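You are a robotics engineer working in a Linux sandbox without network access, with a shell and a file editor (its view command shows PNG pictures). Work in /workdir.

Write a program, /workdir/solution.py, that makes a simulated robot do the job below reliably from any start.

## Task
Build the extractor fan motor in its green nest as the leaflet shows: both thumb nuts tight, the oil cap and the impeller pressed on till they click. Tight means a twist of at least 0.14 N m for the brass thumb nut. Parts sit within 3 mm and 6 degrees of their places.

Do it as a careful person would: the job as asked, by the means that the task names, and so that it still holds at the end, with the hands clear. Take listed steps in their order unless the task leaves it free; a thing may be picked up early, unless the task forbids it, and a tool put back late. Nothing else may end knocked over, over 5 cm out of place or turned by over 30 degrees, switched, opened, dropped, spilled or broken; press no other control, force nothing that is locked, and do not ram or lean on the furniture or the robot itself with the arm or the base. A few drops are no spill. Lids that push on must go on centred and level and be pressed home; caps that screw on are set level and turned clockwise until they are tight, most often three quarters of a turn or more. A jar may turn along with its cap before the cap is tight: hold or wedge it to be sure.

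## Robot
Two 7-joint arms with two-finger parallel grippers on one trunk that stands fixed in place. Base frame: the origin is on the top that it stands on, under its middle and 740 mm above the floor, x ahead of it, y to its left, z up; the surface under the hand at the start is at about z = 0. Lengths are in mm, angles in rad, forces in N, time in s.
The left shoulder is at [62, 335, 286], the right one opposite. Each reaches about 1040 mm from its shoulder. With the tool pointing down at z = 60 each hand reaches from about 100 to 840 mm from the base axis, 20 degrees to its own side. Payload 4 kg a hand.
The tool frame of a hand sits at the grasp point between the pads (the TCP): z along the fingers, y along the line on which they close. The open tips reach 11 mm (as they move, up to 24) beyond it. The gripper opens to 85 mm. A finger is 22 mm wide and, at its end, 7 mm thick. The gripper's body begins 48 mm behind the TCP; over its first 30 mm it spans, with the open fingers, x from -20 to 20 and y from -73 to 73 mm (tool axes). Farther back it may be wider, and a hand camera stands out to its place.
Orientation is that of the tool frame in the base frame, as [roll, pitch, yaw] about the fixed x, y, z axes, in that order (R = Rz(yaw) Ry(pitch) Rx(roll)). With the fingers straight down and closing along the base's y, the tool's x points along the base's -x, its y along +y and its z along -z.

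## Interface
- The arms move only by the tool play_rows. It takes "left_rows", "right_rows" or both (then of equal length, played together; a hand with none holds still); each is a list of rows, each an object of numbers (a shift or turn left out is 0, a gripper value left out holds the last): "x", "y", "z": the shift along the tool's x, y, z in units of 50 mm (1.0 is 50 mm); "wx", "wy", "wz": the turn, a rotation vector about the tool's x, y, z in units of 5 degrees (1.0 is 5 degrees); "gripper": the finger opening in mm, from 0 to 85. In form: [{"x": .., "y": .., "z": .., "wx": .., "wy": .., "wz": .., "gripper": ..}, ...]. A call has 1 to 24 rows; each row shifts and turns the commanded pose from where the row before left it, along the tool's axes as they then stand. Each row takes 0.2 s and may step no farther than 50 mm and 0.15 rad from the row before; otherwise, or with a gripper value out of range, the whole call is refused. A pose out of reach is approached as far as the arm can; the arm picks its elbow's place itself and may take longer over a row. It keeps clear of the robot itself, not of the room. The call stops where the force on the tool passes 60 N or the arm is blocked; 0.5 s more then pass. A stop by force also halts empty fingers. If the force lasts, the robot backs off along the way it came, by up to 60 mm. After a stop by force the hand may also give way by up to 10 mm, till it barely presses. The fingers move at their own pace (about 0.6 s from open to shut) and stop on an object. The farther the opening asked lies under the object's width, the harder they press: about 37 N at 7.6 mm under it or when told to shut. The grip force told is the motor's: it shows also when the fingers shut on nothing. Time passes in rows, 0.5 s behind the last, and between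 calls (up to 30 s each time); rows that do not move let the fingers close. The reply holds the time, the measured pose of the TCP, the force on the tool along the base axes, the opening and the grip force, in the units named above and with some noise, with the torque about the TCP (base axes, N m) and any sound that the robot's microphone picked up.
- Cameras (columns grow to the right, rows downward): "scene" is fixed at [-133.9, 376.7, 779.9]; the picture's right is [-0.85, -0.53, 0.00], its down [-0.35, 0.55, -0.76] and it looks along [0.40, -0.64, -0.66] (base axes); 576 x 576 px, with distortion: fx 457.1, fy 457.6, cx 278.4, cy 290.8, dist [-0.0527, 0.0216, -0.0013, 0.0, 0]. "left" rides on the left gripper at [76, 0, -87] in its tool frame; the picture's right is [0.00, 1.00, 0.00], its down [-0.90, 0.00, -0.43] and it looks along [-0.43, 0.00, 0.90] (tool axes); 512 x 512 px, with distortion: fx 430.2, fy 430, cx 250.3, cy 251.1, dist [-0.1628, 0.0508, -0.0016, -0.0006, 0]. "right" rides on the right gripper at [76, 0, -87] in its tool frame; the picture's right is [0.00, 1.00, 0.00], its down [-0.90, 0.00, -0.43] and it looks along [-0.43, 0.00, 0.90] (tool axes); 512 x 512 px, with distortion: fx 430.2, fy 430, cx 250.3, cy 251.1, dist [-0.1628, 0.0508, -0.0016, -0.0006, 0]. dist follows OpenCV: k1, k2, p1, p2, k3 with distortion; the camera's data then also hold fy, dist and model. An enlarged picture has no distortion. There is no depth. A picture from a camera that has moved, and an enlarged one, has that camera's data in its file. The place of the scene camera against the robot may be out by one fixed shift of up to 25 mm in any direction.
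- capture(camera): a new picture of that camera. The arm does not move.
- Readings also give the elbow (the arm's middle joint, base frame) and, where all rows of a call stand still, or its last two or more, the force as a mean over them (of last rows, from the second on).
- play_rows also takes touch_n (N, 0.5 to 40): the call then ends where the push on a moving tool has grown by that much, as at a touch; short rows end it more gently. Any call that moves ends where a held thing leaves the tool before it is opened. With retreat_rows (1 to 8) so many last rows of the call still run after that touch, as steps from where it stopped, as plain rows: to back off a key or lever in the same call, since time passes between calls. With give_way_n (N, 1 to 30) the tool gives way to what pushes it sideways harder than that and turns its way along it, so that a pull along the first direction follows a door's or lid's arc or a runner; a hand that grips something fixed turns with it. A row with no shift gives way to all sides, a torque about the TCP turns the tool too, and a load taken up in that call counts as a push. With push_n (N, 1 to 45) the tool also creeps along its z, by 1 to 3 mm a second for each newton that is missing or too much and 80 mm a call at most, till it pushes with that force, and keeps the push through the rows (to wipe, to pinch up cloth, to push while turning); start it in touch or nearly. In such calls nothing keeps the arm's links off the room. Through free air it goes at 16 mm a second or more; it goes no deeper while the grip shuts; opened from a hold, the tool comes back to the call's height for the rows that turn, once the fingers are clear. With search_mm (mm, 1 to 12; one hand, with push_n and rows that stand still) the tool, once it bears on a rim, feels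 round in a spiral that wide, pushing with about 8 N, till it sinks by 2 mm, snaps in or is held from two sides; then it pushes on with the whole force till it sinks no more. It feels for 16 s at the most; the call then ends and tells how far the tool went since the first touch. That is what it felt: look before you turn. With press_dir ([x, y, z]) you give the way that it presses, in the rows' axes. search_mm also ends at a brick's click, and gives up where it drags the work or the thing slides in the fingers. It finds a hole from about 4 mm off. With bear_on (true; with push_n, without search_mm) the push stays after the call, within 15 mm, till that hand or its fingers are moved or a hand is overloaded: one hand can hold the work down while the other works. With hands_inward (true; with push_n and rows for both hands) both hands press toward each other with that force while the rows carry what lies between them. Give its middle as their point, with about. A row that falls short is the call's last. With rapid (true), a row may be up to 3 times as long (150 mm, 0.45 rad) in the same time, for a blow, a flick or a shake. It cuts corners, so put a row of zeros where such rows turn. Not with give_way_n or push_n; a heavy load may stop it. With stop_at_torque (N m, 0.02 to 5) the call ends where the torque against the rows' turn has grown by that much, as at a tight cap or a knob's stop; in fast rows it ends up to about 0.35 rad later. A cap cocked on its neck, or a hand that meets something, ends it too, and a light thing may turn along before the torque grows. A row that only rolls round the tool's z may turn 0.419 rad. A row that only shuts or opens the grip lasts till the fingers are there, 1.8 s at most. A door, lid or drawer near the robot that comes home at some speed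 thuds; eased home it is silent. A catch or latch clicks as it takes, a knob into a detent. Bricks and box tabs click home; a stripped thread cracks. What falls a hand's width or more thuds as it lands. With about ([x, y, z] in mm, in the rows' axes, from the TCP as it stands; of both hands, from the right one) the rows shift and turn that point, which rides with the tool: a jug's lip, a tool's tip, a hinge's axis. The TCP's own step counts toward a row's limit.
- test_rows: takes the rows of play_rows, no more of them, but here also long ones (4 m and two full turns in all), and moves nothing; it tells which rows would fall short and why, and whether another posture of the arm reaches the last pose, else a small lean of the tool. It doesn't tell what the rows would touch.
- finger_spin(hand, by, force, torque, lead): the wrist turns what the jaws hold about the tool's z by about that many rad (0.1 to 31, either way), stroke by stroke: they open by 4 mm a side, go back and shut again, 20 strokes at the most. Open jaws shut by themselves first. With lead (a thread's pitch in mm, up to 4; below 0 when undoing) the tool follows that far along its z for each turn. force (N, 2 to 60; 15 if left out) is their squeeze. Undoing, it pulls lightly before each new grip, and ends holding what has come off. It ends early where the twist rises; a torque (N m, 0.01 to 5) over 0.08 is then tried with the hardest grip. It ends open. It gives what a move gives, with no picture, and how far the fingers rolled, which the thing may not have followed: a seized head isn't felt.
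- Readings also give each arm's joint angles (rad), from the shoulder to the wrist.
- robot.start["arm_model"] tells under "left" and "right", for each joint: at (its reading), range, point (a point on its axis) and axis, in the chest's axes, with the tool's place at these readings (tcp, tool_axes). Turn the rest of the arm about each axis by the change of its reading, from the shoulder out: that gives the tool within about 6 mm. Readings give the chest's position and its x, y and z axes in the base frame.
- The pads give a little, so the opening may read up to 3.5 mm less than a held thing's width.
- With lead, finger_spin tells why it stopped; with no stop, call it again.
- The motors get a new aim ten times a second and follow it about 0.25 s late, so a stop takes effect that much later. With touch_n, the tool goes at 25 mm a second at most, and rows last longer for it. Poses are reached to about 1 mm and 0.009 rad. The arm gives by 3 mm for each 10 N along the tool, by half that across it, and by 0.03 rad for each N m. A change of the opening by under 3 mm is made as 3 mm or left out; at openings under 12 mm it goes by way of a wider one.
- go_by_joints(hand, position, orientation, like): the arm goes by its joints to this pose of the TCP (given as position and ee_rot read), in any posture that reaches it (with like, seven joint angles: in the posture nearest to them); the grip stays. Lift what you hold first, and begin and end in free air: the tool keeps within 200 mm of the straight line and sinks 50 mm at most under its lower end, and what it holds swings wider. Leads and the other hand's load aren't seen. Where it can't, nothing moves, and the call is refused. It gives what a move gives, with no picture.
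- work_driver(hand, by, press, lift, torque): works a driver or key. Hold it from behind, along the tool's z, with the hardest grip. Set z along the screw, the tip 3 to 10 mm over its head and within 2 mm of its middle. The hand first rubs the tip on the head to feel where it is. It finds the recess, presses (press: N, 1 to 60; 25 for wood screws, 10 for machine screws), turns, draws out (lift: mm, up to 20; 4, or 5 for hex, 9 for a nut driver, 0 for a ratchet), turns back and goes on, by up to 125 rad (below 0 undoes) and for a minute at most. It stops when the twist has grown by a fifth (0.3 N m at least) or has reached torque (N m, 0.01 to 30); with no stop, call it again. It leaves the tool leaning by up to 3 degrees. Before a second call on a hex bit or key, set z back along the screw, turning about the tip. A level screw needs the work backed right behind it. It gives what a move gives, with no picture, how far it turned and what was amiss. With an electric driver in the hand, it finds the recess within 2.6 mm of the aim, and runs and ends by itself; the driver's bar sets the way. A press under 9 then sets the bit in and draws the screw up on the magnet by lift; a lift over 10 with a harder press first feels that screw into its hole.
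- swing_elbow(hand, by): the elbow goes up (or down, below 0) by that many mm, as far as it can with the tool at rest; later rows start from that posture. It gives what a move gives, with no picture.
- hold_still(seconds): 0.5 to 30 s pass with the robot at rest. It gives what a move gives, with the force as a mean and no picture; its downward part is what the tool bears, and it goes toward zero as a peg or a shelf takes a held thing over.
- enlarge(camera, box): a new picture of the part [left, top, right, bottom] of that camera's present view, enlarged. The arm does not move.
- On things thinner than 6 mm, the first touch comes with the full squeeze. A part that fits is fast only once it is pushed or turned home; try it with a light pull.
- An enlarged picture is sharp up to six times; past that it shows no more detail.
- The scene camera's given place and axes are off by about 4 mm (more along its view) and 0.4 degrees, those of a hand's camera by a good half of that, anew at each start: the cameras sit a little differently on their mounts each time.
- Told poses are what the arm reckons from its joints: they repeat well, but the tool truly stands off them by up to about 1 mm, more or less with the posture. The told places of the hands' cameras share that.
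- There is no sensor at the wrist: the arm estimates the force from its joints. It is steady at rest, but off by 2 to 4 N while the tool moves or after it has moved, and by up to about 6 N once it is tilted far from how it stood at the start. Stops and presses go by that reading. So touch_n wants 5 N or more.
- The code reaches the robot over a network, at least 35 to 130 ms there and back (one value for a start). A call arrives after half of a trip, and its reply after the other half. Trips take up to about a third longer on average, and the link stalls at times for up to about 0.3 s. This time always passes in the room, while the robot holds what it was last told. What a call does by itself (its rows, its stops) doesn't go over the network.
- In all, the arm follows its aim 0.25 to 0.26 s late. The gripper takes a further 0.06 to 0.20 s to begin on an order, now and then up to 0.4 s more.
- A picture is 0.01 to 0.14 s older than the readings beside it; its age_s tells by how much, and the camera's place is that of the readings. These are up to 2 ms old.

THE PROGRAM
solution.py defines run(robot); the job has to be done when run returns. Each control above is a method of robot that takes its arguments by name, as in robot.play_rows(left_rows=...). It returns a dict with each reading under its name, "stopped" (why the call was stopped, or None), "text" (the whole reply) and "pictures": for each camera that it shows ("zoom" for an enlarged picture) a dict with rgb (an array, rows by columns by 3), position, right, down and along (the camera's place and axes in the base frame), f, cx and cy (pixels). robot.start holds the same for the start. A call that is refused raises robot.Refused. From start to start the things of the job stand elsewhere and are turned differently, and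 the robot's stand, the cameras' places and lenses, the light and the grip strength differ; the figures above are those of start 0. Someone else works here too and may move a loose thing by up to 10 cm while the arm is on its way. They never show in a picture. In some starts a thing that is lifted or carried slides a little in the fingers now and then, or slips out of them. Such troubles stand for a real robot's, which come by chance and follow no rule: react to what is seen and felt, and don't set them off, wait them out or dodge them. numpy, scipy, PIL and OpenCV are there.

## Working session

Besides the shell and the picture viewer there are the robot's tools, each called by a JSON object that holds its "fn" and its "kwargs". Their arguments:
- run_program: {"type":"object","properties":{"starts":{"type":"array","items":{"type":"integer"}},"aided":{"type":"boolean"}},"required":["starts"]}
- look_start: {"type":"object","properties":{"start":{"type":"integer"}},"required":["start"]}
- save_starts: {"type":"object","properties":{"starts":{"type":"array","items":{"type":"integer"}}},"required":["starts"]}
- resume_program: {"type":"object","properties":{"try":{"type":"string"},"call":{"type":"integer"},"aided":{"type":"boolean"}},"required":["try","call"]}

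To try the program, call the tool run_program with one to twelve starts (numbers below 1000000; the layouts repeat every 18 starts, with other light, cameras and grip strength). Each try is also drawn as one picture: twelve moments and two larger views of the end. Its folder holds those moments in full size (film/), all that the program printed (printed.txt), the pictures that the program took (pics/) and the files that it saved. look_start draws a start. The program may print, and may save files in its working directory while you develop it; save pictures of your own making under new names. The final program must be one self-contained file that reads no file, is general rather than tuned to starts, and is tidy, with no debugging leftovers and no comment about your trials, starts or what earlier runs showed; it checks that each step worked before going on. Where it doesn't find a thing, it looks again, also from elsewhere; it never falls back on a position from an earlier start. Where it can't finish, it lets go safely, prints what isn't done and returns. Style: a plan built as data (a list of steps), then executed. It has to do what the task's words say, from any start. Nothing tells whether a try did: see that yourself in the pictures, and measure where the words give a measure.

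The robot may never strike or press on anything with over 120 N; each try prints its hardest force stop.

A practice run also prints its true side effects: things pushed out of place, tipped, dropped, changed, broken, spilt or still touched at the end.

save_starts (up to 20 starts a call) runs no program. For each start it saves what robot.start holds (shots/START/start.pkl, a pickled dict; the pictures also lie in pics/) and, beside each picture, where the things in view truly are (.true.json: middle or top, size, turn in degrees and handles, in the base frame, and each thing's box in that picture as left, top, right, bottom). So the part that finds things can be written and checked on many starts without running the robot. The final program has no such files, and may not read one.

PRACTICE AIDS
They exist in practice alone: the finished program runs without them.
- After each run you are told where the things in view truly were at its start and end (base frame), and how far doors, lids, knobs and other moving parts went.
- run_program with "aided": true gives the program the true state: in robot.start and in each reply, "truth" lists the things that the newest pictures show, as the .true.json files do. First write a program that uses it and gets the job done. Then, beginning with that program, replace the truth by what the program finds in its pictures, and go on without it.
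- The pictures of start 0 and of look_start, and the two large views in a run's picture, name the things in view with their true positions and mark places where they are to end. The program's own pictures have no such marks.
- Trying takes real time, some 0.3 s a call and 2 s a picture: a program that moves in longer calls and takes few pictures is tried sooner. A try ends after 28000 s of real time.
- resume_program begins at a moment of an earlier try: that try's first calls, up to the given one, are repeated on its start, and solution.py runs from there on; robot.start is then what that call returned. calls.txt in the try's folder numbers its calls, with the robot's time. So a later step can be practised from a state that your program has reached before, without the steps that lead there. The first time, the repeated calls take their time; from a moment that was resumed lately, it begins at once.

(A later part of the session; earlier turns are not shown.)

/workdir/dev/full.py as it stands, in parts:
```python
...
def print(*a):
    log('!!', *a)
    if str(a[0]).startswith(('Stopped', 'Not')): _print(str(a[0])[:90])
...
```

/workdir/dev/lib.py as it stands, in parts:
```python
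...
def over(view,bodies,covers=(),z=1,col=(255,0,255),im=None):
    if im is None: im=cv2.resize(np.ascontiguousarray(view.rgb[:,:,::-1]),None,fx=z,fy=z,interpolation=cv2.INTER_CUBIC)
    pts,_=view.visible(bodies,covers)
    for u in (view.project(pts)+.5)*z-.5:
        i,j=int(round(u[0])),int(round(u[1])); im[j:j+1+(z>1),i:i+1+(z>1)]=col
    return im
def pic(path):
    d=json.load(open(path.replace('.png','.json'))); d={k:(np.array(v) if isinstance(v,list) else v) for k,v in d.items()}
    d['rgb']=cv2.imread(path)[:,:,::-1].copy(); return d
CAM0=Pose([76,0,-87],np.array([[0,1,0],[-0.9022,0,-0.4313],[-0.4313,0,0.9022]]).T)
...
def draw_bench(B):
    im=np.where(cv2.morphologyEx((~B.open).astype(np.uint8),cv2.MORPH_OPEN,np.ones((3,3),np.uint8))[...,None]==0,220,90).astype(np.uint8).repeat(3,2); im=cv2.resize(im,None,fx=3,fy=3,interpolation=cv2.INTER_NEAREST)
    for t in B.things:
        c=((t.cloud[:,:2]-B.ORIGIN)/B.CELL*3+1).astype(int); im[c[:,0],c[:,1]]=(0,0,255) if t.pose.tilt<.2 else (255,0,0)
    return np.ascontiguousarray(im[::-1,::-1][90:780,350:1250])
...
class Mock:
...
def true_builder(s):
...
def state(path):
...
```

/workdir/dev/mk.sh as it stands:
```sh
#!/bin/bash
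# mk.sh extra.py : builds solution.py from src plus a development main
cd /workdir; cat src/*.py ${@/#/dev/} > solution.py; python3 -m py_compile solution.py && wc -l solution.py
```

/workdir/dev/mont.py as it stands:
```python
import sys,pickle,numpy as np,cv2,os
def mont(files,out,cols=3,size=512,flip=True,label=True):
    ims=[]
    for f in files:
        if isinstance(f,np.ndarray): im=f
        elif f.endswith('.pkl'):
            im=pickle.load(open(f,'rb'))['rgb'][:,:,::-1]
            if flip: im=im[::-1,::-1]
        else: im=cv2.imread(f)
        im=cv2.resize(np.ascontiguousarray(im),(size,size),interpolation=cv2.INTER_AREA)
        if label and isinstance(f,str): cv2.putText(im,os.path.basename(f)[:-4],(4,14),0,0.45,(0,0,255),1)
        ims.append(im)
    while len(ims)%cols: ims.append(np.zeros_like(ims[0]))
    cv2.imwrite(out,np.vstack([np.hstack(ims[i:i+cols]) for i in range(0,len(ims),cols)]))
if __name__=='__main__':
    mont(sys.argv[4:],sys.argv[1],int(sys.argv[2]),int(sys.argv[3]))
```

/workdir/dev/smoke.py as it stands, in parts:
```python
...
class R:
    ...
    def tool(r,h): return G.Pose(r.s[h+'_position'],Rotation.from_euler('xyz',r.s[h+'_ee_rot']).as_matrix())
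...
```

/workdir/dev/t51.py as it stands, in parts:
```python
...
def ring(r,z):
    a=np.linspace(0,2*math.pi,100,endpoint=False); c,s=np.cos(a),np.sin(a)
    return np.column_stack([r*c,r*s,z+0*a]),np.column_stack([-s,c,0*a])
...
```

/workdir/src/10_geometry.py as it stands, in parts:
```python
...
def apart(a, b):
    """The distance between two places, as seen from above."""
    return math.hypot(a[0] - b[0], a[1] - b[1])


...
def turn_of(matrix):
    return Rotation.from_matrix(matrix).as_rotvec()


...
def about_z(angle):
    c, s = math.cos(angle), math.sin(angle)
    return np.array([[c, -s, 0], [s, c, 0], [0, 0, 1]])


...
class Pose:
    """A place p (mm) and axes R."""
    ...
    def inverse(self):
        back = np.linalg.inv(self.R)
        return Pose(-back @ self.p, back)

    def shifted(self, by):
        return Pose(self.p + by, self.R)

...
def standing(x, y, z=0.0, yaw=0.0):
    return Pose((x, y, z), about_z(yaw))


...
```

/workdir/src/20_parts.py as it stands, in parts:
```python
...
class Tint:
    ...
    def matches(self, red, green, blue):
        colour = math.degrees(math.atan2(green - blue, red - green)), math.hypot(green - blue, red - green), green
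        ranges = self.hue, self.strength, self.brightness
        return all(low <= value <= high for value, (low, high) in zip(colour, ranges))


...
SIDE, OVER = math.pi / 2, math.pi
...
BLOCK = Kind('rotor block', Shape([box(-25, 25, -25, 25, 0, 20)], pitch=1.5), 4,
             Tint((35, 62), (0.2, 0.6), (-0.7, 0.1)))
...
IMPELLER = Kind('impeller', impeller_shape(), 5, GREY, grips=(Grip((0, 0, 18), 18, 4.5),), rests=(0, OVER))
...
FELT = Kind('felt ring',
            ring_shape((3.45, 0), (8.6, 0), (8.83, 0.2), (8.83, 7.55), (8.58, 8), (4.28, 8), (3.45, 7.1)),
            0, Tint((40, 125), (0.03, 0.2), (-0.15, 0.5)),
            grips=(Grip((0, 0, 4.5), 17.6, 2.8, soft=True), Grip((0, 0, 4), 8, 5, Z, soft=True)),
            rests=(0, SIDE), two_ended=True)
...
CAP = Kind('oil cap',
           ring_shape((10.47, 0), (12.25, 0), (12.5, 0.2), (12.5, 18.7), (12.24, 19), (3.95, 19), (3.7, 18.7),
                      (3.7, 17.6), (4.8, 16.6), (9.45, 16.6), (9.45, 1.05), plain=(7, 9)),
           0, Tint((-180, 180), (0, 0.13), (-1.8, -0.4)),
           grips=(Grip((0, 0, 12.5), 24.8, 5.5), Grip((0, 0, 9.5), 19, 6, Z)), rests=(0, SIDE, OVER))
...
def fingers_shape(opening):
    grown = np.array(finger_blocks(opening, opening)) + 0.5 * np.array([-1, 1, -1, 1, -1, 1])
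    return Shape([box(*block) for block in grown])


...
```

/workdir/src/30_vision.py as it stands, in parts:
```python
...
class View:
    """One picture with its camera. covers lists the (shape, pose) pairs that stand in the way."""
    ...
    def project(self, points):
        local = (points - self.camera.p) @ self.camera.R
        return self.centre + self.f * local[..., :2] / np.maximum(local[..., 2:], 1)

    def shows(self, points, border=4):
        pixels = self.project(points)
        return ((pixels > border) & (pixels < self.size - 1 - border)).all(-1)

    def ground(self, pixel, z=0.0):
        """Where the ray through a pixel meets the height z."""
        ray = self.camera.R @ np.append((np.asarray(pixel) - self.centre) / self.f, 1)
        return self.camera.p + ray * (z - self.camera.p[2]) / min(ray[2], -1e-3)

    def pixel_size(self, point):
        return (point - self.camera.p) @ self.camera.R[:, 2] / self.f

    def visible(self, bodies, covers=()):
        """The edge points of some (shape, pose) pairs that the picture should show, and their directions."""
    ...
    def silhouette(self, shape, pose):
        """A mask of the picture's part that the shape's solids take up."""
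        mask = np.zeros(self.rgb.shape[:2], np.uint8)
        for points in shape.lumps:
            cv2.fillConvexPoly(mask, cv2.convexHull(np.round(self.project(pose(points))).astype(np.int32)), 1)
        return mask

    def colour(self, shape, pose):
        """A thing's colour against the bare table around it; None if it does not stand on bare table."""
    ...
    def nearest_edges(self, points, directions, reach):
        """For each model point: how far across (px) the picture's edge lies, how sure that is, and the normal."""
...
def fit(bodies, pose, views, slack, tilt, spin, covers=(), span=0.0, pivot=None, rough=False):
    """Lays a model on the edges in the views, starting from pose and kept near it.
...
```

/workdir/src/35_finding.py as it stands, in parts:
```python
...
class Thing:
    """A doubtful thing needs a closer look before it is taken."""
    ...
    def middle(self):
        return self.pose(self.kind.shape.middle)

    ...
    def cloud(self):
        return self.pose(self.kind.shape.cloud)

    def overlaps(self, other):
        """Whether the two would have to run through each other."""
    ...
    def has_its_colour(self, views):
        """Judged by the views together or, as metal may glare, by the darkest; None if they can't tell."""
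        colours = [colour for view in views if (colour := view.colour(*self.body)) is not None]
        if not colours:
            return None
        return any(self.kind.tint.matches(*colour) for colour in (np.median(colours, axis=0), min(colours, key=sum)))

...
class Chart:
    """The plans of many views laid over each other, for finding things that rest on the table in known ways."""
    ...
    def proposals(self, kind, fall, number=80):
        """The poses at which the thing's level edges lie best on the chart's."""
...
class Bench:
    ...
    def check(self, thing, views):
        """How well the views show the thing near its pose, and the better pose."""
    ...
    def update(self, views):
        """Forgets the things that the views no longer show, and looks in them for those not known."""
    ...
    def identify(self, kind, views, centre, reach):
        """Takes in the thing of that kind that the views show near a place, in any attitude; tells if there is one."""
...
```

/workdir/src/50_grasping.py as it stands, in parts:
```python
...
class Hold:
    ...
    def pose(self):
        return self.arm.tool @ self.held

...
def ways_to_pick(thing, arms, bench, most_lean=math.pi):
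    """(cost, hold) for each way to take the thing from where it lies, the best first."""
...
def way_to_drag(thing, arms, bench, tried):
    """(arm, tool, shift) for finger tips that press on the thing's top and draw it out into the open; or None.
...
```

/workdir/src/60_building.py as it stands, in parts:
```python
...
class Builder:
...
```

View /workdir/tmp/m.png

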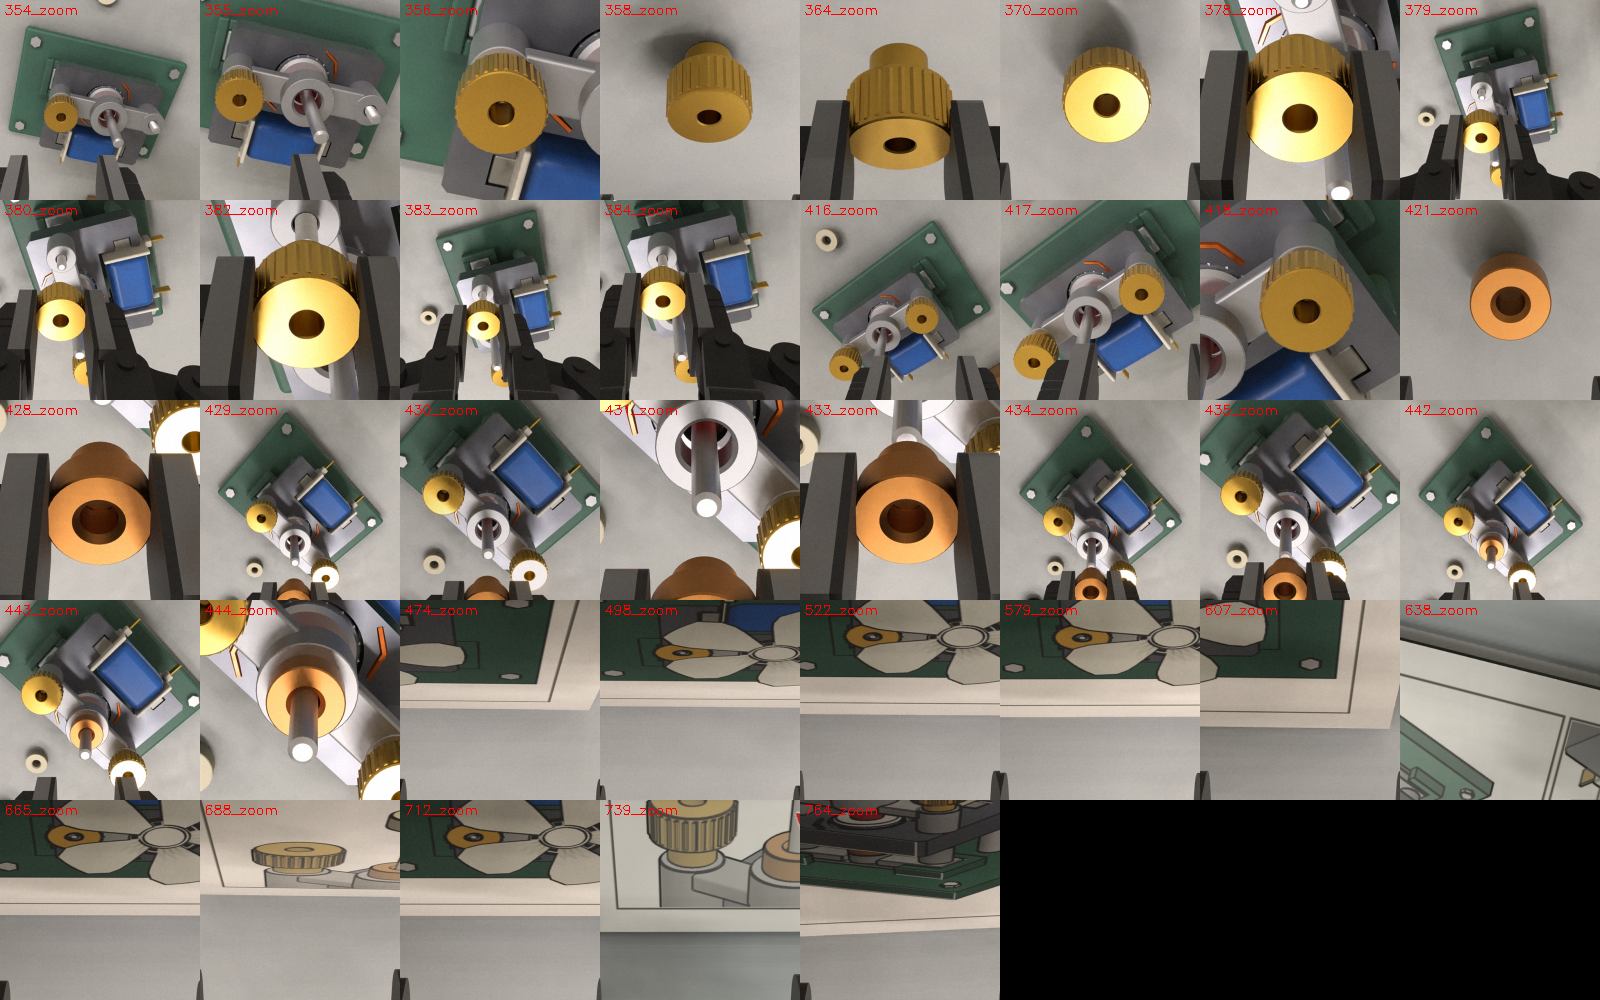

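```bash
cd /workdir/dev; cat > t63.py <<'E'
from lib import *
run_=sys.argv[1]; at=np.array(eval(sys.argv[2]),float)
D=f'/workdir/runs/{run_}/pics/'; L=[]
for f in sorted(glob.glob(D+'*_zoom.png'),key=lambda f:int(os.path.basename(f).split('_')[0])):
    n=int(os.path.basename(f).split('_')[0]); L.append((n,f))
def views(lo,hi):
    out=[]
    for n,f in L:
        if lo<=n<=hi:
            v=View(pic(f)); tool=v.camera@CAM0.inverse(); v.n=n; v.tool=tool; v.covers=[(fingers_shape(85.),tool)]; out.append(v)
    return out
if __name__=='__main__':
    lo,hi=int(sys.argv[3]),int(sys.argv[4])
    ims=[]
    for v in views(lo,hi):
        if v.tool.p[2]<200: print('low',v.n); continue
        t=Thing(FELT,standing(*at))
        if v.shows(t.middle,10):
            s=fit(FELT.shape,t.pose,[v],(3,3,.5),.002,.1,span=8); c=v.colour(FELT.shape,s.pose)
            d=None if c is None else (round(math.degrees(math.atan2(c[1]-c[2],c[0]-c[1]))),round(math.hypot(c[1]-c[2],c[0]-c[1]),3),round(float(c[1]),2),FELT.tint.matches(*c))
            print(v.n,'f',round(v.f),s.pose.p.round(1),round(s.score,2),d)
            u=v.project(t.middle[None])[0].astype(int); ims.append(cv2.copyMakeBorder(np.ascontiguousarray(v.rgb[...,::-1]),80,80,80,80,0)[u[1]:u[1]+160,u[0]:u[0]+160])
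    while len(ims)%8: ims.append(0*ims[0])
    cv2.imwrite('/workdir/tmp/m.png',np.vstack([np.hstack(ims[i:i+8]) for i in range(0,len(ims),8)]))
E
python3 t63.py 053_start1039 "(303,-318)" 15 770
```

```text
17 f 669 [ 301.4 -320.2   -0.1] 0.72 (63, 0.093, 0.13, True)
31 f 669 [ 303.  -319.    -0.1] 0.77 (66, 0.095, 0.17, True)
46 f 664 [ 303.7 -317.4   -0.1] 0.72 (66, 0.095, 0.14, True)
50 f 664 [ 303.3 -316.5   -0.1] 0.73 (72, 0.09, 0.1, True)
low 64
low 71
low 72
low 75
low 76
low 84
low 85
low 87
low 94
low 95
low 96
low 99
low 100
low 101
low 108
low 110
low 111
low 113
low 145
low 153
low 154
low 155
low 157
low 158
low 159
low 167
low 168
low 169
low 183
low 189
low 190
low 191
low 193
low 194
low 196
low 203
low 204
low 205
low 207
low 214
low 215
low 216
low 218
low 219
low 220
low 228
low 229
low 230
234 f 1444 [ 304.5 -318.3   -0. ] 0.72 (66, 0.107, 0.2, True)
237 f 1848 [ 303.9 -318.5   -0.2] 0.71 (67, 0.109, 0.15, True)
241 f 1434 [ 302.7 -319.2   -0.1] 0.71 (66, 0.108, 0.16, True)
low 243
low 251
low 252
low 253
low 254
low 256
low 257
low 258
low 266
low 267
low 268
low 271
low 277
low 278
low 279
low 280
low 282
low 283
low 284
low 292
low 293
low 294
low 297
low 304
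low 310
low 317
low 318
low 319
low 322
low 323
low 324
low 354
low 355
low 356
low 358
low 364
low 370
low 378
low 379
low 380
low 382
low 383
low 384
low 416
low 417
low 418
low 421
low 428
low 429
low 430
low 431
low 433
low 434
low 435
low 442
low 443
low 444
low 474
low 498
low 522
low 579
low 607
low 638
low 665
low 688
low 712
low 739
low 764
```

View /workdir/tmp/m.png

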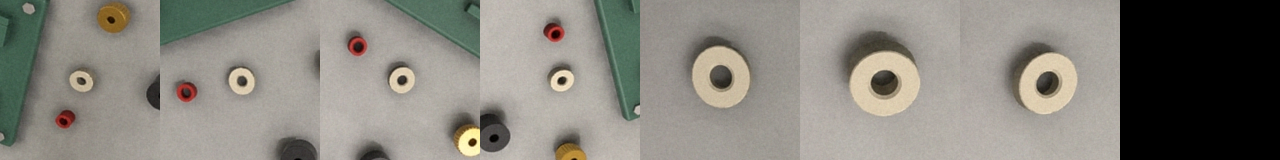

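```bash
cd /workdir/dev; sed -n 1,66p ../runs/053_start1039/calls.txt | awk '{printf "%s:%s ",$1,$4}'; echo; cat > t64.py <<'E'
from t63 import *
b=Builder(Mock(13)); B=b.bench
V=views(15,56)
print([v.n for v in V])
B.update(V)
for t in B.things: print(t.kind.name,t.middle.round(),round(t.pose.tilt,2),t.doubtful)
print({k.name:v for k,v in B.hunches.items() if v})
ch=Chart(V)
for fall in (0,SIDE):
    P=ch.proposals(FELT,fall)
    for i,p in enumerate(P):
        t=Thing(FELT,p)
        if apart(p.p,at)<10: print('rank',i,fall,p.p,B.check(t,V).score,[o.kind.name for o in B.things if t.overlaps(o)])
E
OMP_NUM_THREADS=1 python3 t64.py 053_start1039 "(303,-318)"
```

```text
1:play_rows 2:go_by_joints 3:play_rows 4:enlarge 5:enlarge 6:play_rows 7:go_by_joints 8:play_rows 9:go_by_joints 10:play_rows 11:enlarge 12:enlarge 13:go_by_joints 14:play_rows 15:enlarge 16:enlarge 17:go_by_joints 18:play_rows 19:enlarge 20:enlarge 21:go_by_joints 22:play_rows 23:enlarge 24:enlarge 25:go_by_joints 26:play_rows 27:enlarge 28:enlarge 29:go_by_joints 30:play_rows 31:enlarge 32:enlarge 33:go_by_joints 34:play_rows 35:enlarge 36:enlarge 37:go_by_joints 38:play_rows 39:enlarge 40:enlarge 41:go_by_joints 42:play_rows 43:enlarge 44:enlarge 45:go_by_joints 46:play_rows 47:enlarge 48:go_by_joints 49:play_rows 50:enlarge 51:go_by_joints 52:play_rows 53:enlarge 54:play_rows 55:enlarge 56:play_rows 57:play_rows 58:play_rows 59:play_rows 60:play_rows 61:enlarge 62:enlarge 63:play_rows 64:enlarge 65:enlarge 66:play_rows 
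[17, 18, 22, 23, 26, 27, 31, 32, 36, 37, 40, 41, 45, 46, 49, 50, 54]
nest [ 388. -305.   16.] 0.0 False
rotor block [ 521. -256.    7.] 0.0 False
stator core [288. -84.   7.] 0.0 False
impeller [ 527. -440.   10.] 0.0 False
field coil [ 461. -143.   16.] 0.0 False
studded bracket [ 201. -192.   33.] 0.0 False
bridge bracket [ 425. -205.   11.] 0.0 False
rotor [ 530. -169.   46.] 0.0 False
oil cap [ 240. -338.    6.] 0.0 False
thumb nut [ 181. -395.    7.] 0.0 False
thumb nut [ 291. -383.    8.] 0.0 False
bronze bush [480. -65.   6.] 0.0 False
bronze bush [ 463. -336.    6.] 0.0 False
felt ring [ 303. -318.    1.] 0.0 False
shaft spacer [ 307. -279.    3.] 0.0 False
{}
rank 1 0 [ 303.05 -317.74    0.  ] 0.6718439691031954 ['felt ring']
```

```bash
cd /workdir/dev; cat > t65.py <<'E'
from t63 import *
for v in views(int(sys.argv[3]),int(sys.argv[4])):
    print(v.n,'tool',v.tool.p.round(),'f',round(v.f),'centre',v.ground(v.size/2).round()[:2], 'shows' if v.shows(np.array([*at,4]),4) else '', sep=' ')
E
python3 t65.py 053_start1039 "(303,-318)" 110 146; python3 t65.py 053_start1039 "(303,-318)" 228 244;  python3 t65.py 053_start1039 "(303,-318)" 444 530
```

```text
110 tool [ 374. -305.  112.] f 862 centre [ 362. -322.] shows
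111 tool [ 374. -305.  112.] f 2126 centre [ 370. -313.] 
113 tool [282. -95.  74.] f 843 centre [283. -82.] 
125 tool [355. -94. 344.] f 669 centre [263. -27.] 
126 tool [355. -94. 345.] f 664 centre [ 439. -184.] 
130 tool [266. -13. 344.] f 669 centre [176.  53.] 
131 tool [266. -13. 344.] f 664 centre [ 351. -105.] 
134 tool [ 298. -160.  389.] f 861 centre [199. -68.] 
137 tool [290.  24. 345.] f 1088 centre [241. -53.] 
141 tool [152. -52. 389.] f 888 centre [241. -83.] 
145 tool [239. -63.  76.] f 847 centre [239. -50.] 
228 tool [ 372. -304.  158.] f 749 centre [ 390. -306.] shows
229 tool [ 372. -303.  158.] f 1102 centre [ 386. -306.] 
230 tool [ 372. -303.  158.] f 1524 centre [ 345. -305.] shows
234 tool [ 276. -390.  390.] f 1444 centre [ 318. -266.] shows
237 tool [ 393. -255.  345.] f 1848 centre [ 305. -280.] shows
241 tool [ 230. -183.  389.] f 1434 centre [ 321. -289.] shows
243 tool [ 307. -277.   79.] f 2127 centre [ 304. -280.] 
444 tool [ 374. -306.  169.] f 2126 centre [ 348. -328.] 
449 tool [ 557. -257.  345.] f 1173 centre [ 592. -123.] 
452 tool [ 584. -137.  345.] f 1584 centre [ 598. -135.] 
455 tool [485. -63. 345.] f 1165 centre [ 604. -153.] 
458 tool [ 582. -193.  345.] f 669 centre [599. -76.] 
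459 tool [ 582. -193.  345.] f 664 centre [ 680. -301.] 
462 tool [545. -95. 345.] f 669 centre [556.  38.] 
463 tool [545. -95. 345.] f 664 centre [ 639. -185.] 
466 tool [ 507. -566.  345.] f 1204 centre [ 620. -475.] 
469 tool [ 599. -487.  345.] f 1647 centre [ 617. -494.] 
472 tool [ 565. -369.  345.] f 1209 centre [ 616. -508.] 
474 tool [ 605. -484.   87.] f 2126 centre [ 613. -486.] 
482 tool [ 566. -524.  345.] f 669 centre [ 652. -437.] 
483 tool [ 566. -524.  345.] f 664 centre [ 589. -668.] 
486 tool [ 594. -423.  345.] f 669 centre [ 683. -325.] 
487 tool [ 594. -423.  345.] f 664 centre [ 620. -555.] 
490 tool [ 510. -560.  345.] f 1204 centre [ 624. -467.] 
493 tool [ 602. -479.  345.] f 1634 centre [ 618. -485.] 
496 tool [ 564. -362.  345.] f 1201 centre [ 615. -501.] 
498 tool [ 601. -442.   89.] f 2127 centre [ 611. -444.] 
505 tool [ 574. -486.  344.] f 669 centre [ 647. -393.] 
506 tool [ 574. -486.  344.] f 664 centre [ 600. -627.] 
510 tool [ 595. -384.  345.] f 669 centre [ 669. -276.] 
511 tool [ 595. -384.  345.] f 664 centre [ 623. -510.] 
514 tool [ 511. -560.  345.] f 1190 centre [ 623. -465.] 
517 tool [ 602. -478.  346.] f 1622 centre [ 618. -485.] 
520 tool [ 565. -362.  345.] f 1184 centre [ 613. -502.] 
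522 tool [ 594. -444.   88.] f 2126 centre [ 613. -446.] 
```

```bash
cd /workdir; echo 'LAST = 1' > dev/last1.py; dev/mk.sh dbg.py full.py last1.py
```

```text
2326 solution.py
```

{"fn": "run_program", "kwargs": {"starts": [1039,1045], "aided": true}}

```text
start 1039: the program ran to its end; ended at 106 s after 70 calls; force stops 0; side effects: none; picture: runs/054_start1039/film.png
truly, at the start (base frame, mm): studded bracket middle [200.0, -192.0, 36.0], turned 45.0 degrees; bronze bush middle [463.0, -335.0, 9.0], turned -24.0 degrees; stator core middle [287.0, -84.0, 8.0], turned -9.0 degrees; field coil middle [460.0, -142.0, 17.0], turned -146.0 degrees; small cage rotor middle [529.0, -169.0, 48.0], turned 24.0 degrees; shaft spacer middle [307.0, -279.0, 5.0], turned 95.0 degrees; bridge bracket middle [425.0, -204.0, 14.0], turned 178.0 degrees; bronze bush middle [480.0, -65.0, 9.0], turned 145.0 degrees; felt oil ring middle [303.0, -318.0, 4.0], turned 24.0 degrees; brass thumb nut middle [181.0, -394.0, 10.0], turned -130.0 degrees; brass thumb nut middle [292.0, -382.0, 10.0], turned 60.0 degrees; oil cap middle [241.0, -338.0, 10.0], turned -61.0 degrees; impeller middle [524.0, -440.0, 12.0], turned 177.0 degrees; domed wire guard middle [405.0, 77.0, 30.0], turned -90.0 degrees; chrome trim ring middle [565.0, 60.0, 5.0], turned -90.0 degrees; yellow duster middle [521.0, -878.0, 21.0], its own corners [[612.0, -792.0, 1.0], [529.0, -857.0, 2.0], [585.0, -998.0, 1.0], [414.0, -835.0, 1.0]], 25% lying open
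truly, at the end (base frame, mm): studded bracket middle [375.0, -304.0, 46.0], turned 89.0 degrees; bronze bush middle [463.0, -335.0, 9.0], turned -24.0 degrees; stator core middle [287.0, -84.0, 8.0], turned -9.0 degrees; field coil middle [460.0, -142.0, 17.0], turned -146.0 degrees; small cage rotor middle [529.0, -169.0, 48.0], turned 24.0 degrees; shaft spacer middle [307.0, -279.0, 5.0], turned 95.0 degrees; bridge bracket middle [425.0, -204.0, 14.0], turned 178.0 degrees; bronze bush middle [480.0, -65.0, 9.0], turned 145.0 degrees; felt oil ring middle [303.0, -318.0, 4.0], turned 24.0 degrees; brass thumb nut middle [181.0, -394.0, 10.0], turned -130.0 degrees; brass thumb nut middle [292.0, -382.0, 10.0], turned 60.0 degrees; oil cap middle [241.0, -338.0, 10.0], turned -61.0 degrees; impeller middle [524.0, -440.0, 12.0], turned 177.0 degrees; push-on retainer middle [250.0, 188.0, 8.0], turned -90.0 degrees; push-on retainer middle [250.0, 141.0, 8.0], turned -90.0 degrees; domed wire guard middle [405.0, 77.0, 30.0], turned -90.0 degrees

start 1045: the program ran to its end; ended at 107 s after 70 calls; force stops 0; side effects: none; picture: runs/054_start1045/film.png
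truly, at the start (base frame, mm): studded bracket middle [116.0, -162.0, 36.0], turned -87.0 degrees; bronze bush middle [373.0, 75.0, 9.0], turned 66.0 degrees; stator core middle [140.0, 11.0, 8.0], turned 77.0 degrees; field coil middle [257.0, 56.0, 17.0], turned -13.0 degrees; small cage rotor middle [325.0, 40.0, 48.0], turned 34.0 degrees; shaft spacer middle [73.0, -180.0, 5.0], turned 178.0 degrees; bridge bracket middle [259.0, -140.0, 14.0], turned -110.0 degrees; bronze bush middle [165.0, -200.0, 9.0], turned 96.0 degrees; felt oil ring middle [134.0, -310.0, 4.0], turned 72.0 degrees; brass thumb nut middle [227.0, -229.0, 10.0], turned 35.0 degrees; brass thumb nut middle [185.0, -251.0, 10.0], turned 153.0 degrees; oil cap middle [268.0, -20.0, 10.0], turned 164.0 degrees; impeller middle [420.0, -303.0, 12.0], turned -54.0 degrees; extractor motor leaflet middle [618.0, -159.0, 133.0], turned -92.0 degrees; rotor block middle [470.0, -105.0, 10.0], turned -90.0 degrees; yellow duster middle [471.0, -728.0, 21.0], its own corners [[562.0, -643.0, 1.0], [478.0, -707.0, 2.0], [534.0, -849.0, 1.0], [363.0, -685.0, 1.0]], 25% lying open
truly, at the end (base frame, mm): studded bracket middle [325.0, -155.0, 46.0], turned -90.0 degrees; bronze bush middle [373.0, 75.0, 9.0], turned 66.0 degrees; stator core middle [140.0, 11.0, 8.0], turned 77.0 degrees; field coil middle [257.0, 56.0, 17.0], turned -13.0 degrees; small cage rotor middle [325.0, 40.0, 48.0], turned 34.0 degrees; shaft spacer middle [73.0, -180.0, 5.0], turned 178.0 degrees; bridge bracket middle [259.0, -140.0, 14.0], turned -110.0 degrees; bronze bush middle [165.0, -200.0, 9.0], turned 96.0 degrees; felt oil ring middle [134.0, -310.0, 4.0], turned 72.0 degrees; brass thumb nut middle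 [227.0, -229.0, 10.0], turned 35.0 degrees; brass thumb nut middle [185.0, -251.0, 10.0], turned 153.0 degrees; oil cap middle [268.0, -20.0, 10.0], turned 164.0 degrees; impeller middle [420.0, -303.0, 12.0], turned -54.0 degrees; domed wire guard middle [355.0, 227.0, 30.0], turned -90.0 degrees; centre cap middle [200.0, 170.0, 10.0], turned -90.0 degrees; chrome trim ring middle [515.0, 210.0, 5.0], turned -90.0 degrees
```

```bash
cd /workdir; head -20 runs/054_start1039/log.txt | cut -c1-220; head -12 runs/054_start1045/log.txt | cut -c1-220; cd dev; cat > t66.py <<'E'
from lib import *
import glob
for r in sys.argv[1:]:
    f=sorted(glob.glob(f'/workdir/runs/{r}/state*.pkl'))[0]; b=state(f); B=b.bench
    print(r,[ (a.side,a.mount.p.round(1),np.degrees(turn_of(a.mount.R)).round(2)) for a in b.arms])
    for t in B.things: print('  ',t.kind.name,t.middle.round(),round(t.pose.tilt,2),t.doubtful)
    print({k.name:v for k,v in B.hunches.items() if v})
    cv2.imwrite(f'/workdir/tmp/b_{r}.png',draw_bench(B))
E
python3 t66.py 054_start1039 054_start1045
```

```text
prepare  [0s]
   calibrate left 0.97 [-2.03  0.29  0.38]
   calibrate right 0.96 [-1.97 -0.18 -1.61]
  update: new  gone [] missing []
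#### checkpoint 44 studded bracket
pick studded bracket at [ 198. -190.   35.] tilt 0 right lean 10 w 13.9 open 25.9 [61s]
  fit001 see_closely studded bracket score 0.67 moved [ 0.68 -0.85 -0.36] turned [-0.02  0.05 -0.02] at [ 198.97 -190.95   -0.83]
  fit002 see_closely studded bracket score 0.67 moved [-0.02 -0.02 -0.07] turned [-0.02  0.11  0.04] at [ 198.89 -190.99   -0.9 ]
   grip force 23.5
insert studded bracket [76s]
  fit003 see_held studded bracket score 0.71 moved [-0.22  0.59  0.12] turned [ 0.33 -0.23  1.25] at [ 374.83 -302.2    42.9 ]
  fit004 see_assembly nest score 0.59 moved [-0.6  -0.37 -0.49] turned [-0.17 -0.   -0.02] at [ 374.01 -303.4     0.46]
  fit005 see_held studded bracket score 0.70 moved [0.28 0.21 0.13] turned [-0.22  0.3   0.26] at [ 373.79 -303.18   27.6 ]
  fit006 see_assembly nest score 0.63 moved [-0.01 -0.55 -0.47] turned [-0.1   0.09 -0.02] at [ 373.98 -303.97    0.01]
   hover [-0.05 -0.17 10.04]
  t=92.3 row 6 (right hand): the force on the tool changed by as much as was asked
   gap True [ 0.07  0.26 -1.03]
confirm studded bracket [88s]
  fit007 see_assembly nest score 0.66 moved [0.11 0.5  0.  ] turned [ 0.01 -0.07  0.04] at [ 374.11 -303.47   -0.  ]
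  fit008 confirm studded bracket score 0.74 moved [ 0.09  0.03 -0.47] turned [-0.08  0.22 -0.6 ] at [ 374.07 -303.46    9.53]
prepare  [0s]
   calibrate left 0.97 [-0.54  0.63  0.84]
   calibrate right 0.96 [-2.62 -2.2  -2.55]
  update: new  gone [] missing ['shaft spacer']
#### checkpoint 44 studded bracket
pick studded bracket at [ 116. -160.   34.] tilt 0 right lean 10 w 13.9 open 25.9 [58s]
  fit001 see_closely studded bracket score 0.65 moved [-0.51 -0.62  0.45] turned [ 0.03 -0.02  0.  ] at [ 115.53 -160.67   -1.01]
  fit002 see_closely studded bracket score 0.65 moved [0.   0.06 0.11] turned [ 0.09 -0.06 -0.04] at [ 115.57 -160.56   -0.9 ]
   grip force 27.2
insert studded bracket [72s]
  fit003 see_held studded bracket score 0.63 moved [-1.05 -0.18 -0.45] turned [ 0.93 -0.59  1.27] at [ 325.96 -154.03   40.82]
  fit004 see_assembly nest score 0.60 moved [-1.25  0.12  1.32] turned [-0.01  0.01 -0.1 ] at [ 324.98 -153.75    0.35]
054_start1039 [('right', array([-2. , -0.2, -1.6]), array([-0.24, -0.08, -0.08])), ('left', array([-2. ,  0.3,  0.4]), array([-0.13,  0.02,  0.03]))]
   nest [ 387. -303.   19.] 0.0 False
   rotor block [ 519. -253.   11.] 0.0 False
   stator core [285. -83.   8.] 0.0 False
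   impeller [ 527. -437.   12.] 0.0 False
   bridge bracket [ 425. -203.   14.] 0.0 False
   rotor [ 528. -167.   47.] 0.0 False
   oil cap [ 241. -336.   10.] 0.0 False
   thumb nut [ 182. -392.   11.] 0.0 False
   thumb nut [ 292. -380.   11.] 0.0 False
   bronze bush [ 462. -334.    8.] 0.0 False
   bronze bush [478. -64.   8.] 0.0 False
   felt ring [ 303. -316.    4.] 0.0 False
   field coil [ 460. -141.   17.] 0.0 False
   studded bracket [ 198. -190.   35.] 0.0 False
   shaft spacer [ 308. -277.    6.] 0.0 True
{}
054_start1045 [('right', array([-2.6, -2.2, -2.6]), array([-0.25, -0.12, -0.37])), ('left', array([-0.5,  0.6,  0.8]), array([-0.15,  0.13, -0.13]))]
   nest [ 339. -154.   17.] 0.0 False
   rotor block [ 471. -104.    9.] 0.0 False
   stator core [141.  13.   8.] 0.0 False
   impeller [ 422. -300.   11.] 0.0 False
   field coil [258.  58.  17.] 0.0 False
   bridge bracket [ 260. -138.   11.] 0.0 False
   oil cap [269. -19.   9.] 0.0 False
   thumb nut [ 186. -250.    7.] 0.0 False
   thumb nut [ 228. -228.    7.] 0.0 False
   bronze bush [373.  77.   8.] 0.0 False
   bronze bush [ 165. -198.    5.] 0.0 False
   felt ring [ 135. -310.    1.] 0.0 False
   studded bracket [ 116. -160.   34.] 0.0 False
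   rotor [326.  41.  47.] 0.0 False
{'shaft spacer': [array([  72.92, -177.88,    3.88])]}
```

```bash
cd /workdir/dev; cat > t67.py <<'E'
from t63 import *
st=state(sorted(glob.glob(f'/workdir/runs/{run_.replace("053","054")}/state*.pkl'))[0]); M=st.arms[0].mount
def mviews(lo,hi):
    V=views(lo,hi)
    for v in V: v.camera=v.camera@M
    return V
if __name__=='__main__':
    b=Builder(Mock(13)); B=b.bench
    V=mviews(15,50)
    print([v.n for v in V])
    B.update(V)
    for t in B.things: print(t.kind.name,t.middle.round(),round(t.pose.tilt,2),t.doubtful, round(B.check(t,V).score,2))
    print({k.name:v for k,v in B.hunches.items() if v})
    print(B.check(Thing(FELT,standing(*at)),V).score)
    cv2.imwrite('/workdir/tmp/m.png',draw_bench(B))
    for t in B.loose:
        if t.kind is FELT: print(len(ways_to_pick(t,b.arms,B)), way_to_drag(t,b.arms,B,0))
E
OMP_NUM_THREADS=1 python3 t67.py 053_start1039 "(303,-318)"; OMP_NUM_THREADS=1 python3 t67.py 053_start1045 "(134,-310)"
```

```text
[17, 18, 22, 23, 26, 27, 31, 32, 36, 37, 40, 41, 45, 46, 49, 50]
nest [ 387. -303.   19.] 0.0 False 0.62
rotor block [ 519. -253.   10.] 0.0 False 0.62
stator core [285. -83.   8.] 0.0 False 0.62
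impeller [ 527. -437.   12.] 0.0 False 0.61
bridge bracket [ 424. -203.   14.] 0.0 False 0.65
rotor [ 528. -167.   47.] 0.0 False 0.62
oil cap [ 240. -335.   10.] 0.0 False 0.54
thumb nut [ 292. -380.   11.] 0.0 False 0.66
thumb nut [ 181. -392.   11.] 0.0 False 0.66
bronze bush [478. -64.   8.] 0.0 False 0.6
bronze bush [ 462. -334.    7.] 0.0 False 0.56
felt ring [ 302. -316.    4.] 0.0 False 0.53
field coil [ 459. -140.   17.] 0.0 False 0.5
studded bracket [ 199. -190.   35.] 0.0 False 0.47
shaft spacer [ 306. -276.    4.] 0.0 True 0.45
{}
0.5210240623995608
139 (<lib.Arm object at 0x7f2c7eb50d60>, <lib.Pose object at 0x7f2c7eb393d0>, array([-30.31,  17.5 ,   0.  ]))
[17, 18, 23, 24, 28, 29, 32, 33, 37, 38, 41, 42, 46, 47, 50]
nest [ 339. -154.   18.] 0.0 False 0.53
rotor block [ 471. -104.    8.] 0.0 False 0.66
stator core [141.  13.   7.] 0.0 False 0.56
impeller [ 422. -300.   12.] 0.0 False 0.57
field coil [257.  58.  15.] 0.0 False 0.53
bridge bracket [ 260. -139.   11.] 0.0 False 0.58
rotor [325.  41.  47.] 0.0 False 0.52
oil cap [269. -19.   9.] 0.0 False 0.65
thumb nut [ 228. -228.    7.] 0.0 False 0.69
thumb nut [ 186. -250.    7.] 0.0 False 0.69
bronze bush [373.  77.   8.] 0.0 False 0.71
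bronze bush [ 166. -198.    5.] 0.0 False 0.67
felt ring [ 135. -310.    1.] 0.0 False 0.71
studded bracket [ 116. -160.   33.] 0.0 False 0.46
{'shaft spacer': [array([  73.03, -177.79,    3.72])]}
0.6940342699361238
0 None
```

View /workdir/tmp/m.png

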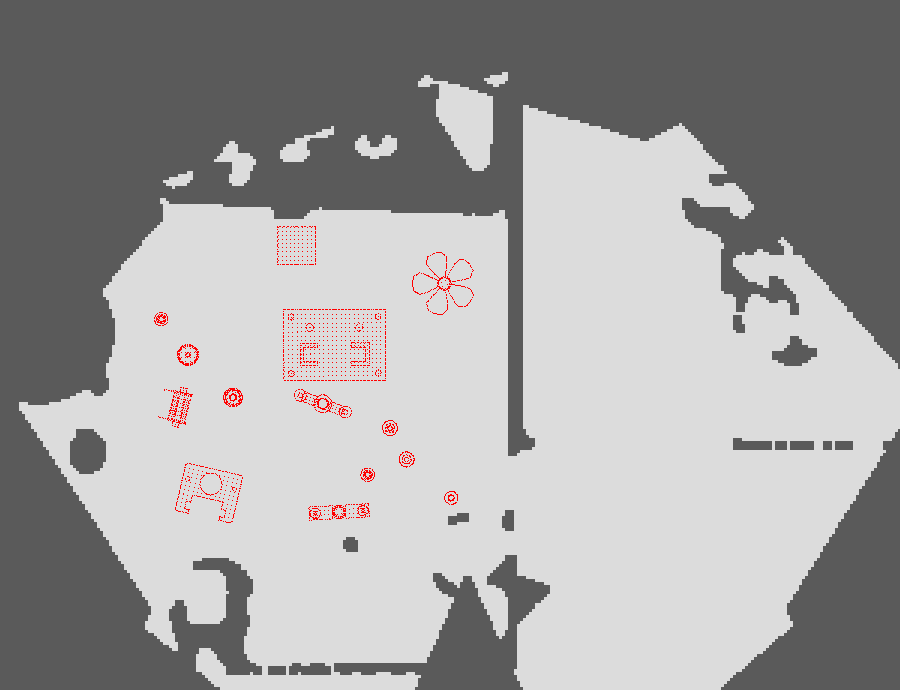

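```bash
cd /workdir/dev; cat > t68.py <<'E'
from t67 import *
b=Builder(Mock(1)); B=b.bench
V=mviews(15,52); B.update(V)
t=[t for t in B.loose if t.kind is FELT][0]
B.loose=[x for x in B.loose if x.kind in (FELT,CAP,IMPELLER,BLOCK)]
P=t.pose
for z in (P.p[2],-2,-1,0,1):
    t.pose=Pose([*P.p[:2],z],P.R); W=ways_to_pick(t,b.arms,B)
    print(round(z,1),len(W),[(round(c,1),h.arm.side[0],round(math.degrees(h.lean))) for c,h in W[:5]])
H=B.heaps; B.heaps=H[np.linalg.norm(H[:,:2]-P.p[:2],axis=1)>150]
print('no heaps')
for z in (P.p[2],-2,-1,0,1):
    t.pose=Pose([*P.p[:2],z],P.R); W=ways_to_pick(t,b.arms,B)
    print(round(z,1),len(W),[(round(c,1),h.arm.side[0],round(math.degrees(h.lean))) for c,h in W[:5]])
print(H[np.linalg.norm(H[:,:2]-P.p[:2],axis=1)<60])
print([a.shoulder for a in b.arms])
E
OMP_NUM_THREADS=1 python3 t68.py 053_start1045 "(134,-310)"
```

```text
-2.8 0 []
-2 13 [(np.float64(6.8), 'r', 35), (np.float64(7.1), 'r', 35), (np.float64(7.3), 'r', 35), (np.float64(10.7), 'l', 26), (np.float64(11.1), 'l', 26)]
-1 20 [(np.float64(6.7), 'r', 35), (np.float64(7.0), 'r', 35), (np.float64(7.1), 'r', 35), (np.float64(10.7), 'l', 26), (np.float64(10.9), 'l', 45)]
0 20 [(np.float64(6.6), 'r', 35), (np.float64(6.8), 'r', 35), (np.float64(7.0), 'r', 35), (np.float64(10.6), 'l', 26), (np.float64(10.8), 'l', 45)]
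1 20 [(np.float64(6.4), 'r', 35), (np.float64(6.7), 'r', 35), (np.float64(6.9), 'r', 35), (np.float64(10.5), 'l', 26), (np.float64(10.6), 'l', 45)]
no heaps
-2.8 0 []
-2 13 [(np.float64(6.8), 'r', 35), (np.float64(7.1), 'r', 35), (np.float64(7.3), 'r', 35), (np.float64(10.7), 'l', 26), (np.float64(11.1), 'l', 26)]
-1 20 [(np.float64(6.7), 'r', 35), (np.float64(7.0), 'r', 35), (np.float64(7.1), 'r', 35), (np.float64(10.7), 'l', 26), (np.float64(10.9), 'l', 45)]
0 20 [(np.float64(6.6), 'r', 35), (np.float64(6.8), 'r', 35), (np.float64(7.0), 'r', 35), (np.float64(10.6), 'l', 26), (np.float64(10.8), 'l', 45)]
1 20 [(np.float64(6.4), 'r', 35), (np.float64(6.7), 'r', 35), (np.float64(6.9), 'r', 35), (np.float64(10.5), 'l', 26), (np.float64(10.6), 'l', 45)]
[[ 104. -328.   22.]
 [ 104. -320.   22.]
 [ 104. -312.   22.]
 [ 112. -328.   22.]
 [ 112. -320.   22.]]
[array([  59.9, -329.9,  285.8]), array([ 59.9, 330.1, 285.8])]
```

```bash
cd /workdir/dev; cat t40.py t41.py; ls ../runs/*/id*_0.pkl | wc -l; ls ../runs/*/sv0.pkl | wc -l; du -sh ../runs; df -h /workdir | tail -1
```

```text
"""per true thing: colour and fit score in the first survey of many runs; and what update() makes of it"""
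from lib import *
from multiprocessing import Pool
def one(d):
    s=int(d.split('start')[-1].strip('/')); V=[kept(f'{d}/sv{k}.pkl') for k in range(16) if os.path.exists(f'{d}/sv{k}.pkl')]
    if len(V)<16: return None
    b=Builder(Mock(s)); b.bench.update(V); T=true_builder(s).bench; rows=[]
    for t in T.loose:
        views=t.views_of(V)
        if not views: continue
        f=fit(t.kind.shape,t.pose,views,(3,3,.5),.002 if t.pose.tilt<.1 else .1,.1,span=5)
        cols=[c for v in views if (c:=v.colour(t.kind.shape,f.pose)) is not None]
        got=min([apart(x.middle,t.middle) for x in b.bench.things if x.kind is t.kind]+[999])
        rows.append(dict(run=d[-12:],kind=t.kind.name,score=f.score,off=(f.pose.p-t.pose.p),cols=cols,ok=Thing(t.kind,f.pose).has_its_colour(views),got=got,n=len(views)))
    return rows,(d,compare(b.bench,s))
if __name__=='__main__':
    D=[d for d in sorted(glob.glob('/workdir/runs/0[34]?_start*')) if int(d.split('/')[-1][:3])>=int(sys.argv[1]) and os.path.exists(d+'/sv15.pkl')]
    with Pool(int(sys.argv[2])) as p: R=[r for r in p.map(one,D,1) if r]
    pickle.dump(R,open('/workdir/tmp/t40.pkl','wb'))
    for rows,(d,c) in R:
        if c: print(d[-12:],c)
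    print(len(R))
from lib import *
R=load('/workdir/tmp/t40.pkl'); rows=[r for rr,_ in R for r in rr]
def hsb(c): r,g,b=c; return np.array([math.degrees(math.atan2(g-b,r-g)),math.hypot(g-b,r-g),g])
for k in KINDS:
    rr=[r for r in rows if r['kind']==k.name and r['cols'] and r['score']>.3]
    if not rr: continue
    H=np.array([hsb(np.median(r['cols'],axis=0)) for r in rr])
    print(k.name,len(rr),'score',np.percentile([r['score'] for r in rr],[0,10,50]),'hue',H[:,0].min().round(),H[:,0].max().round(),'str',H[:,1].min().round(2),H[:,1].max().round(2),'bri',H[:,2].min().round(2),H[:,2].max().round(2),'|',k.tint.hue,k.tint.strength,k.tint.brightness)
for r in rows:
    if r['got']>8 or not r['ok']: print(r['run'],r['kind'],f"{r['score']:.2f} ok={r['ok']} got={r['got']:.0f} n={r['n']}",r['off'],[hsb(c) for c in r['cols']])
731
104
31G	../runs
/dev/vda        252G   33G   49G  41% /
```

```bash
cd /workdir/dev; cat > t69.py <<'E'
from t67 import *
def plain(shape,pose,views,covers=()):
    s=[v.nearest_edges(*e,1.3)[1] for v in views if len((e:=v.visible([(shape,pose)],covers))[0])>15]
    return float(np.concatenate(s).mean()) if s else 0.
def bare_share(v,t):
    inside,size=v.silhouette(*t.body),v.pixel_size(t.pose.p)
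    away=cv2.distanceTransform(1-inside,cv2.DIST_L2,3)*size; ring=(away>5)&(away<25)
    return (ring&v.bare).sum()/max(1,ring.sum())
def feats(t,V):
    sc=plain(*t.body,V)
    side=max(plain(t.kind.shape,t.pose.shifted(4*about_z(k*math.pi/12)[:,0]),V) for k in range(24))
    per=[fit(t.kind.shape,t.pose,[v],1.0,.01,.01).score for v in V]
    return f'score {sc:.2f} side {side:.2f} per {np.round(per,2)} bare {np.round([bare_share(v,t) for v in V],2)} tilt {t.pose.tilt:.2f} low {t.cloud[:,2].min():.1f} col {t.has_its_colour(V)}'
if __name__=='__main__':
    Lv=mviews(445,770); b=true_builder(13); B=b.bench; B.loose=[]; i=0; ims=[]
    while i<len(Lv):
        g=[v.ground(v.size/2) for v in Lv[i:i+3]]
        if len(g)==3 and all(v.tool.p[2]>200 for v in Lv[i:i+3]) and np.ptp(g,axis=0).max()<45:
            V=Lv[i:i+3]; c=np.mean(g,0); r=B.identify(FELT,V,c,45)
            if r:
                t=B.loose.pop(); print(V[0].n,'found',t.middle.round(),feats(t,V)); u=V[1].project(t.middle[None])[0].astype(int)
                ims.append(cv2.copyMakeBorder(over(V[1],[t.body]),100,100,100,100,0)[u[1]:u[1]+200,u[0]:u[0]+200])
            else: print(V[0].n,'none',c.round())
            i+=3
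        else: i+=1
    V=mviews(234,241); r=B.identify(FELT,V,np.array([*at,0]),45); t=B.loose.pop(); print('true',t.middle,feats(t,V))
    while len(ims)%7: ims.append(0*ims[0])
    cv2.imwrite('/workdir/tmp/m.png',np.vstack([np.hstack(ims[i:i+7]) for i in range(0,len(ims),7)]))
E
OMP_NUM_THREADS=1 python3 t69.py 053_start1039 "(303,-318)"
```

```text
449 none [ 596. -135.    0.]
466 found [ 617. -443.   17.] score 0.41 side 0.38 per [0.56 0.51 0.68] bare [0.44 0.51 0.46] tilt 1.59 low 7.9 col True
490 found [ 616. -442.   18.] score 0.43 side 0.40 per [0.45 0.52 0.49] bare [0.46 0.47 0.44] tilt 1.51 low 9.6 col True
514 found [ 616. -443.   20.] score 0.40 side 0.36 per [0.5  0.35 0.63] bare [0.45 0.46 0.44] tilt 1.52 low 11.0 col True
543 none [ 624. -373.    0.]
552 none [ 641. -205.    0.]
561 none [ 621. -154.    0.]
570 found [ 624. -443.   18.] score 0.41 side 0.34 per [0.52 0.47 0.48] bare [0.48 0.47 0.45] tilt 1.52 low 9.1 col True
596 found [ 636. -480.   20.] score 0.42 side 0.44 per [0.65 0.26 0.61] bare [0.4  0.51 0.56] tilt 1.52 low 10.9 col True
628 found [ 626. -273.    9.] score 0.49 side 0.43 per [0.62 0.36 0.51] bare [0.49 0.59 0.58] tilt 1.58 low 0.3 col True
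657 found [ 648. -444.   19.] score 0.44 side 0.38 per [0.44 0.56 0.67] bare [0.48 0.47 0.44] tilt 1.54 low 10.3 col True
680 found [ 603. -115.   22.] score 0.45 side 0.29 per [0.39 0.44 0.66] bare [0.6  0.68 0.54] tilt 1.51 low 13.2 col True
704 found [ 648. -444.   18.] score 0.46 side 0.38 per [0.41 0.56 0.7 ] bare [0.47 0.47 0.44] tilt 1.54 low 9.2 col True
727 found [ 603. -134.    6.] score 0.43 side 0.42 per [0.37 0.34 0.63] bare [0.62 0.64 0.52] tilt 1.51 low -2.6 col True
756 found [ 647. -440.   18.] score 0.47 side 0.31 per [0.57 0.55 0.64] bare [0.45 0.44 0.48] tilt 1.58 low 8.8 col True
true [ 302.62 -315.58    6.7 ] score 0.52 side 0.16 per [0.78 0.68 0.66] bare [1.   0.98 0.98] tilt 0.10 low 1.8 col True
```

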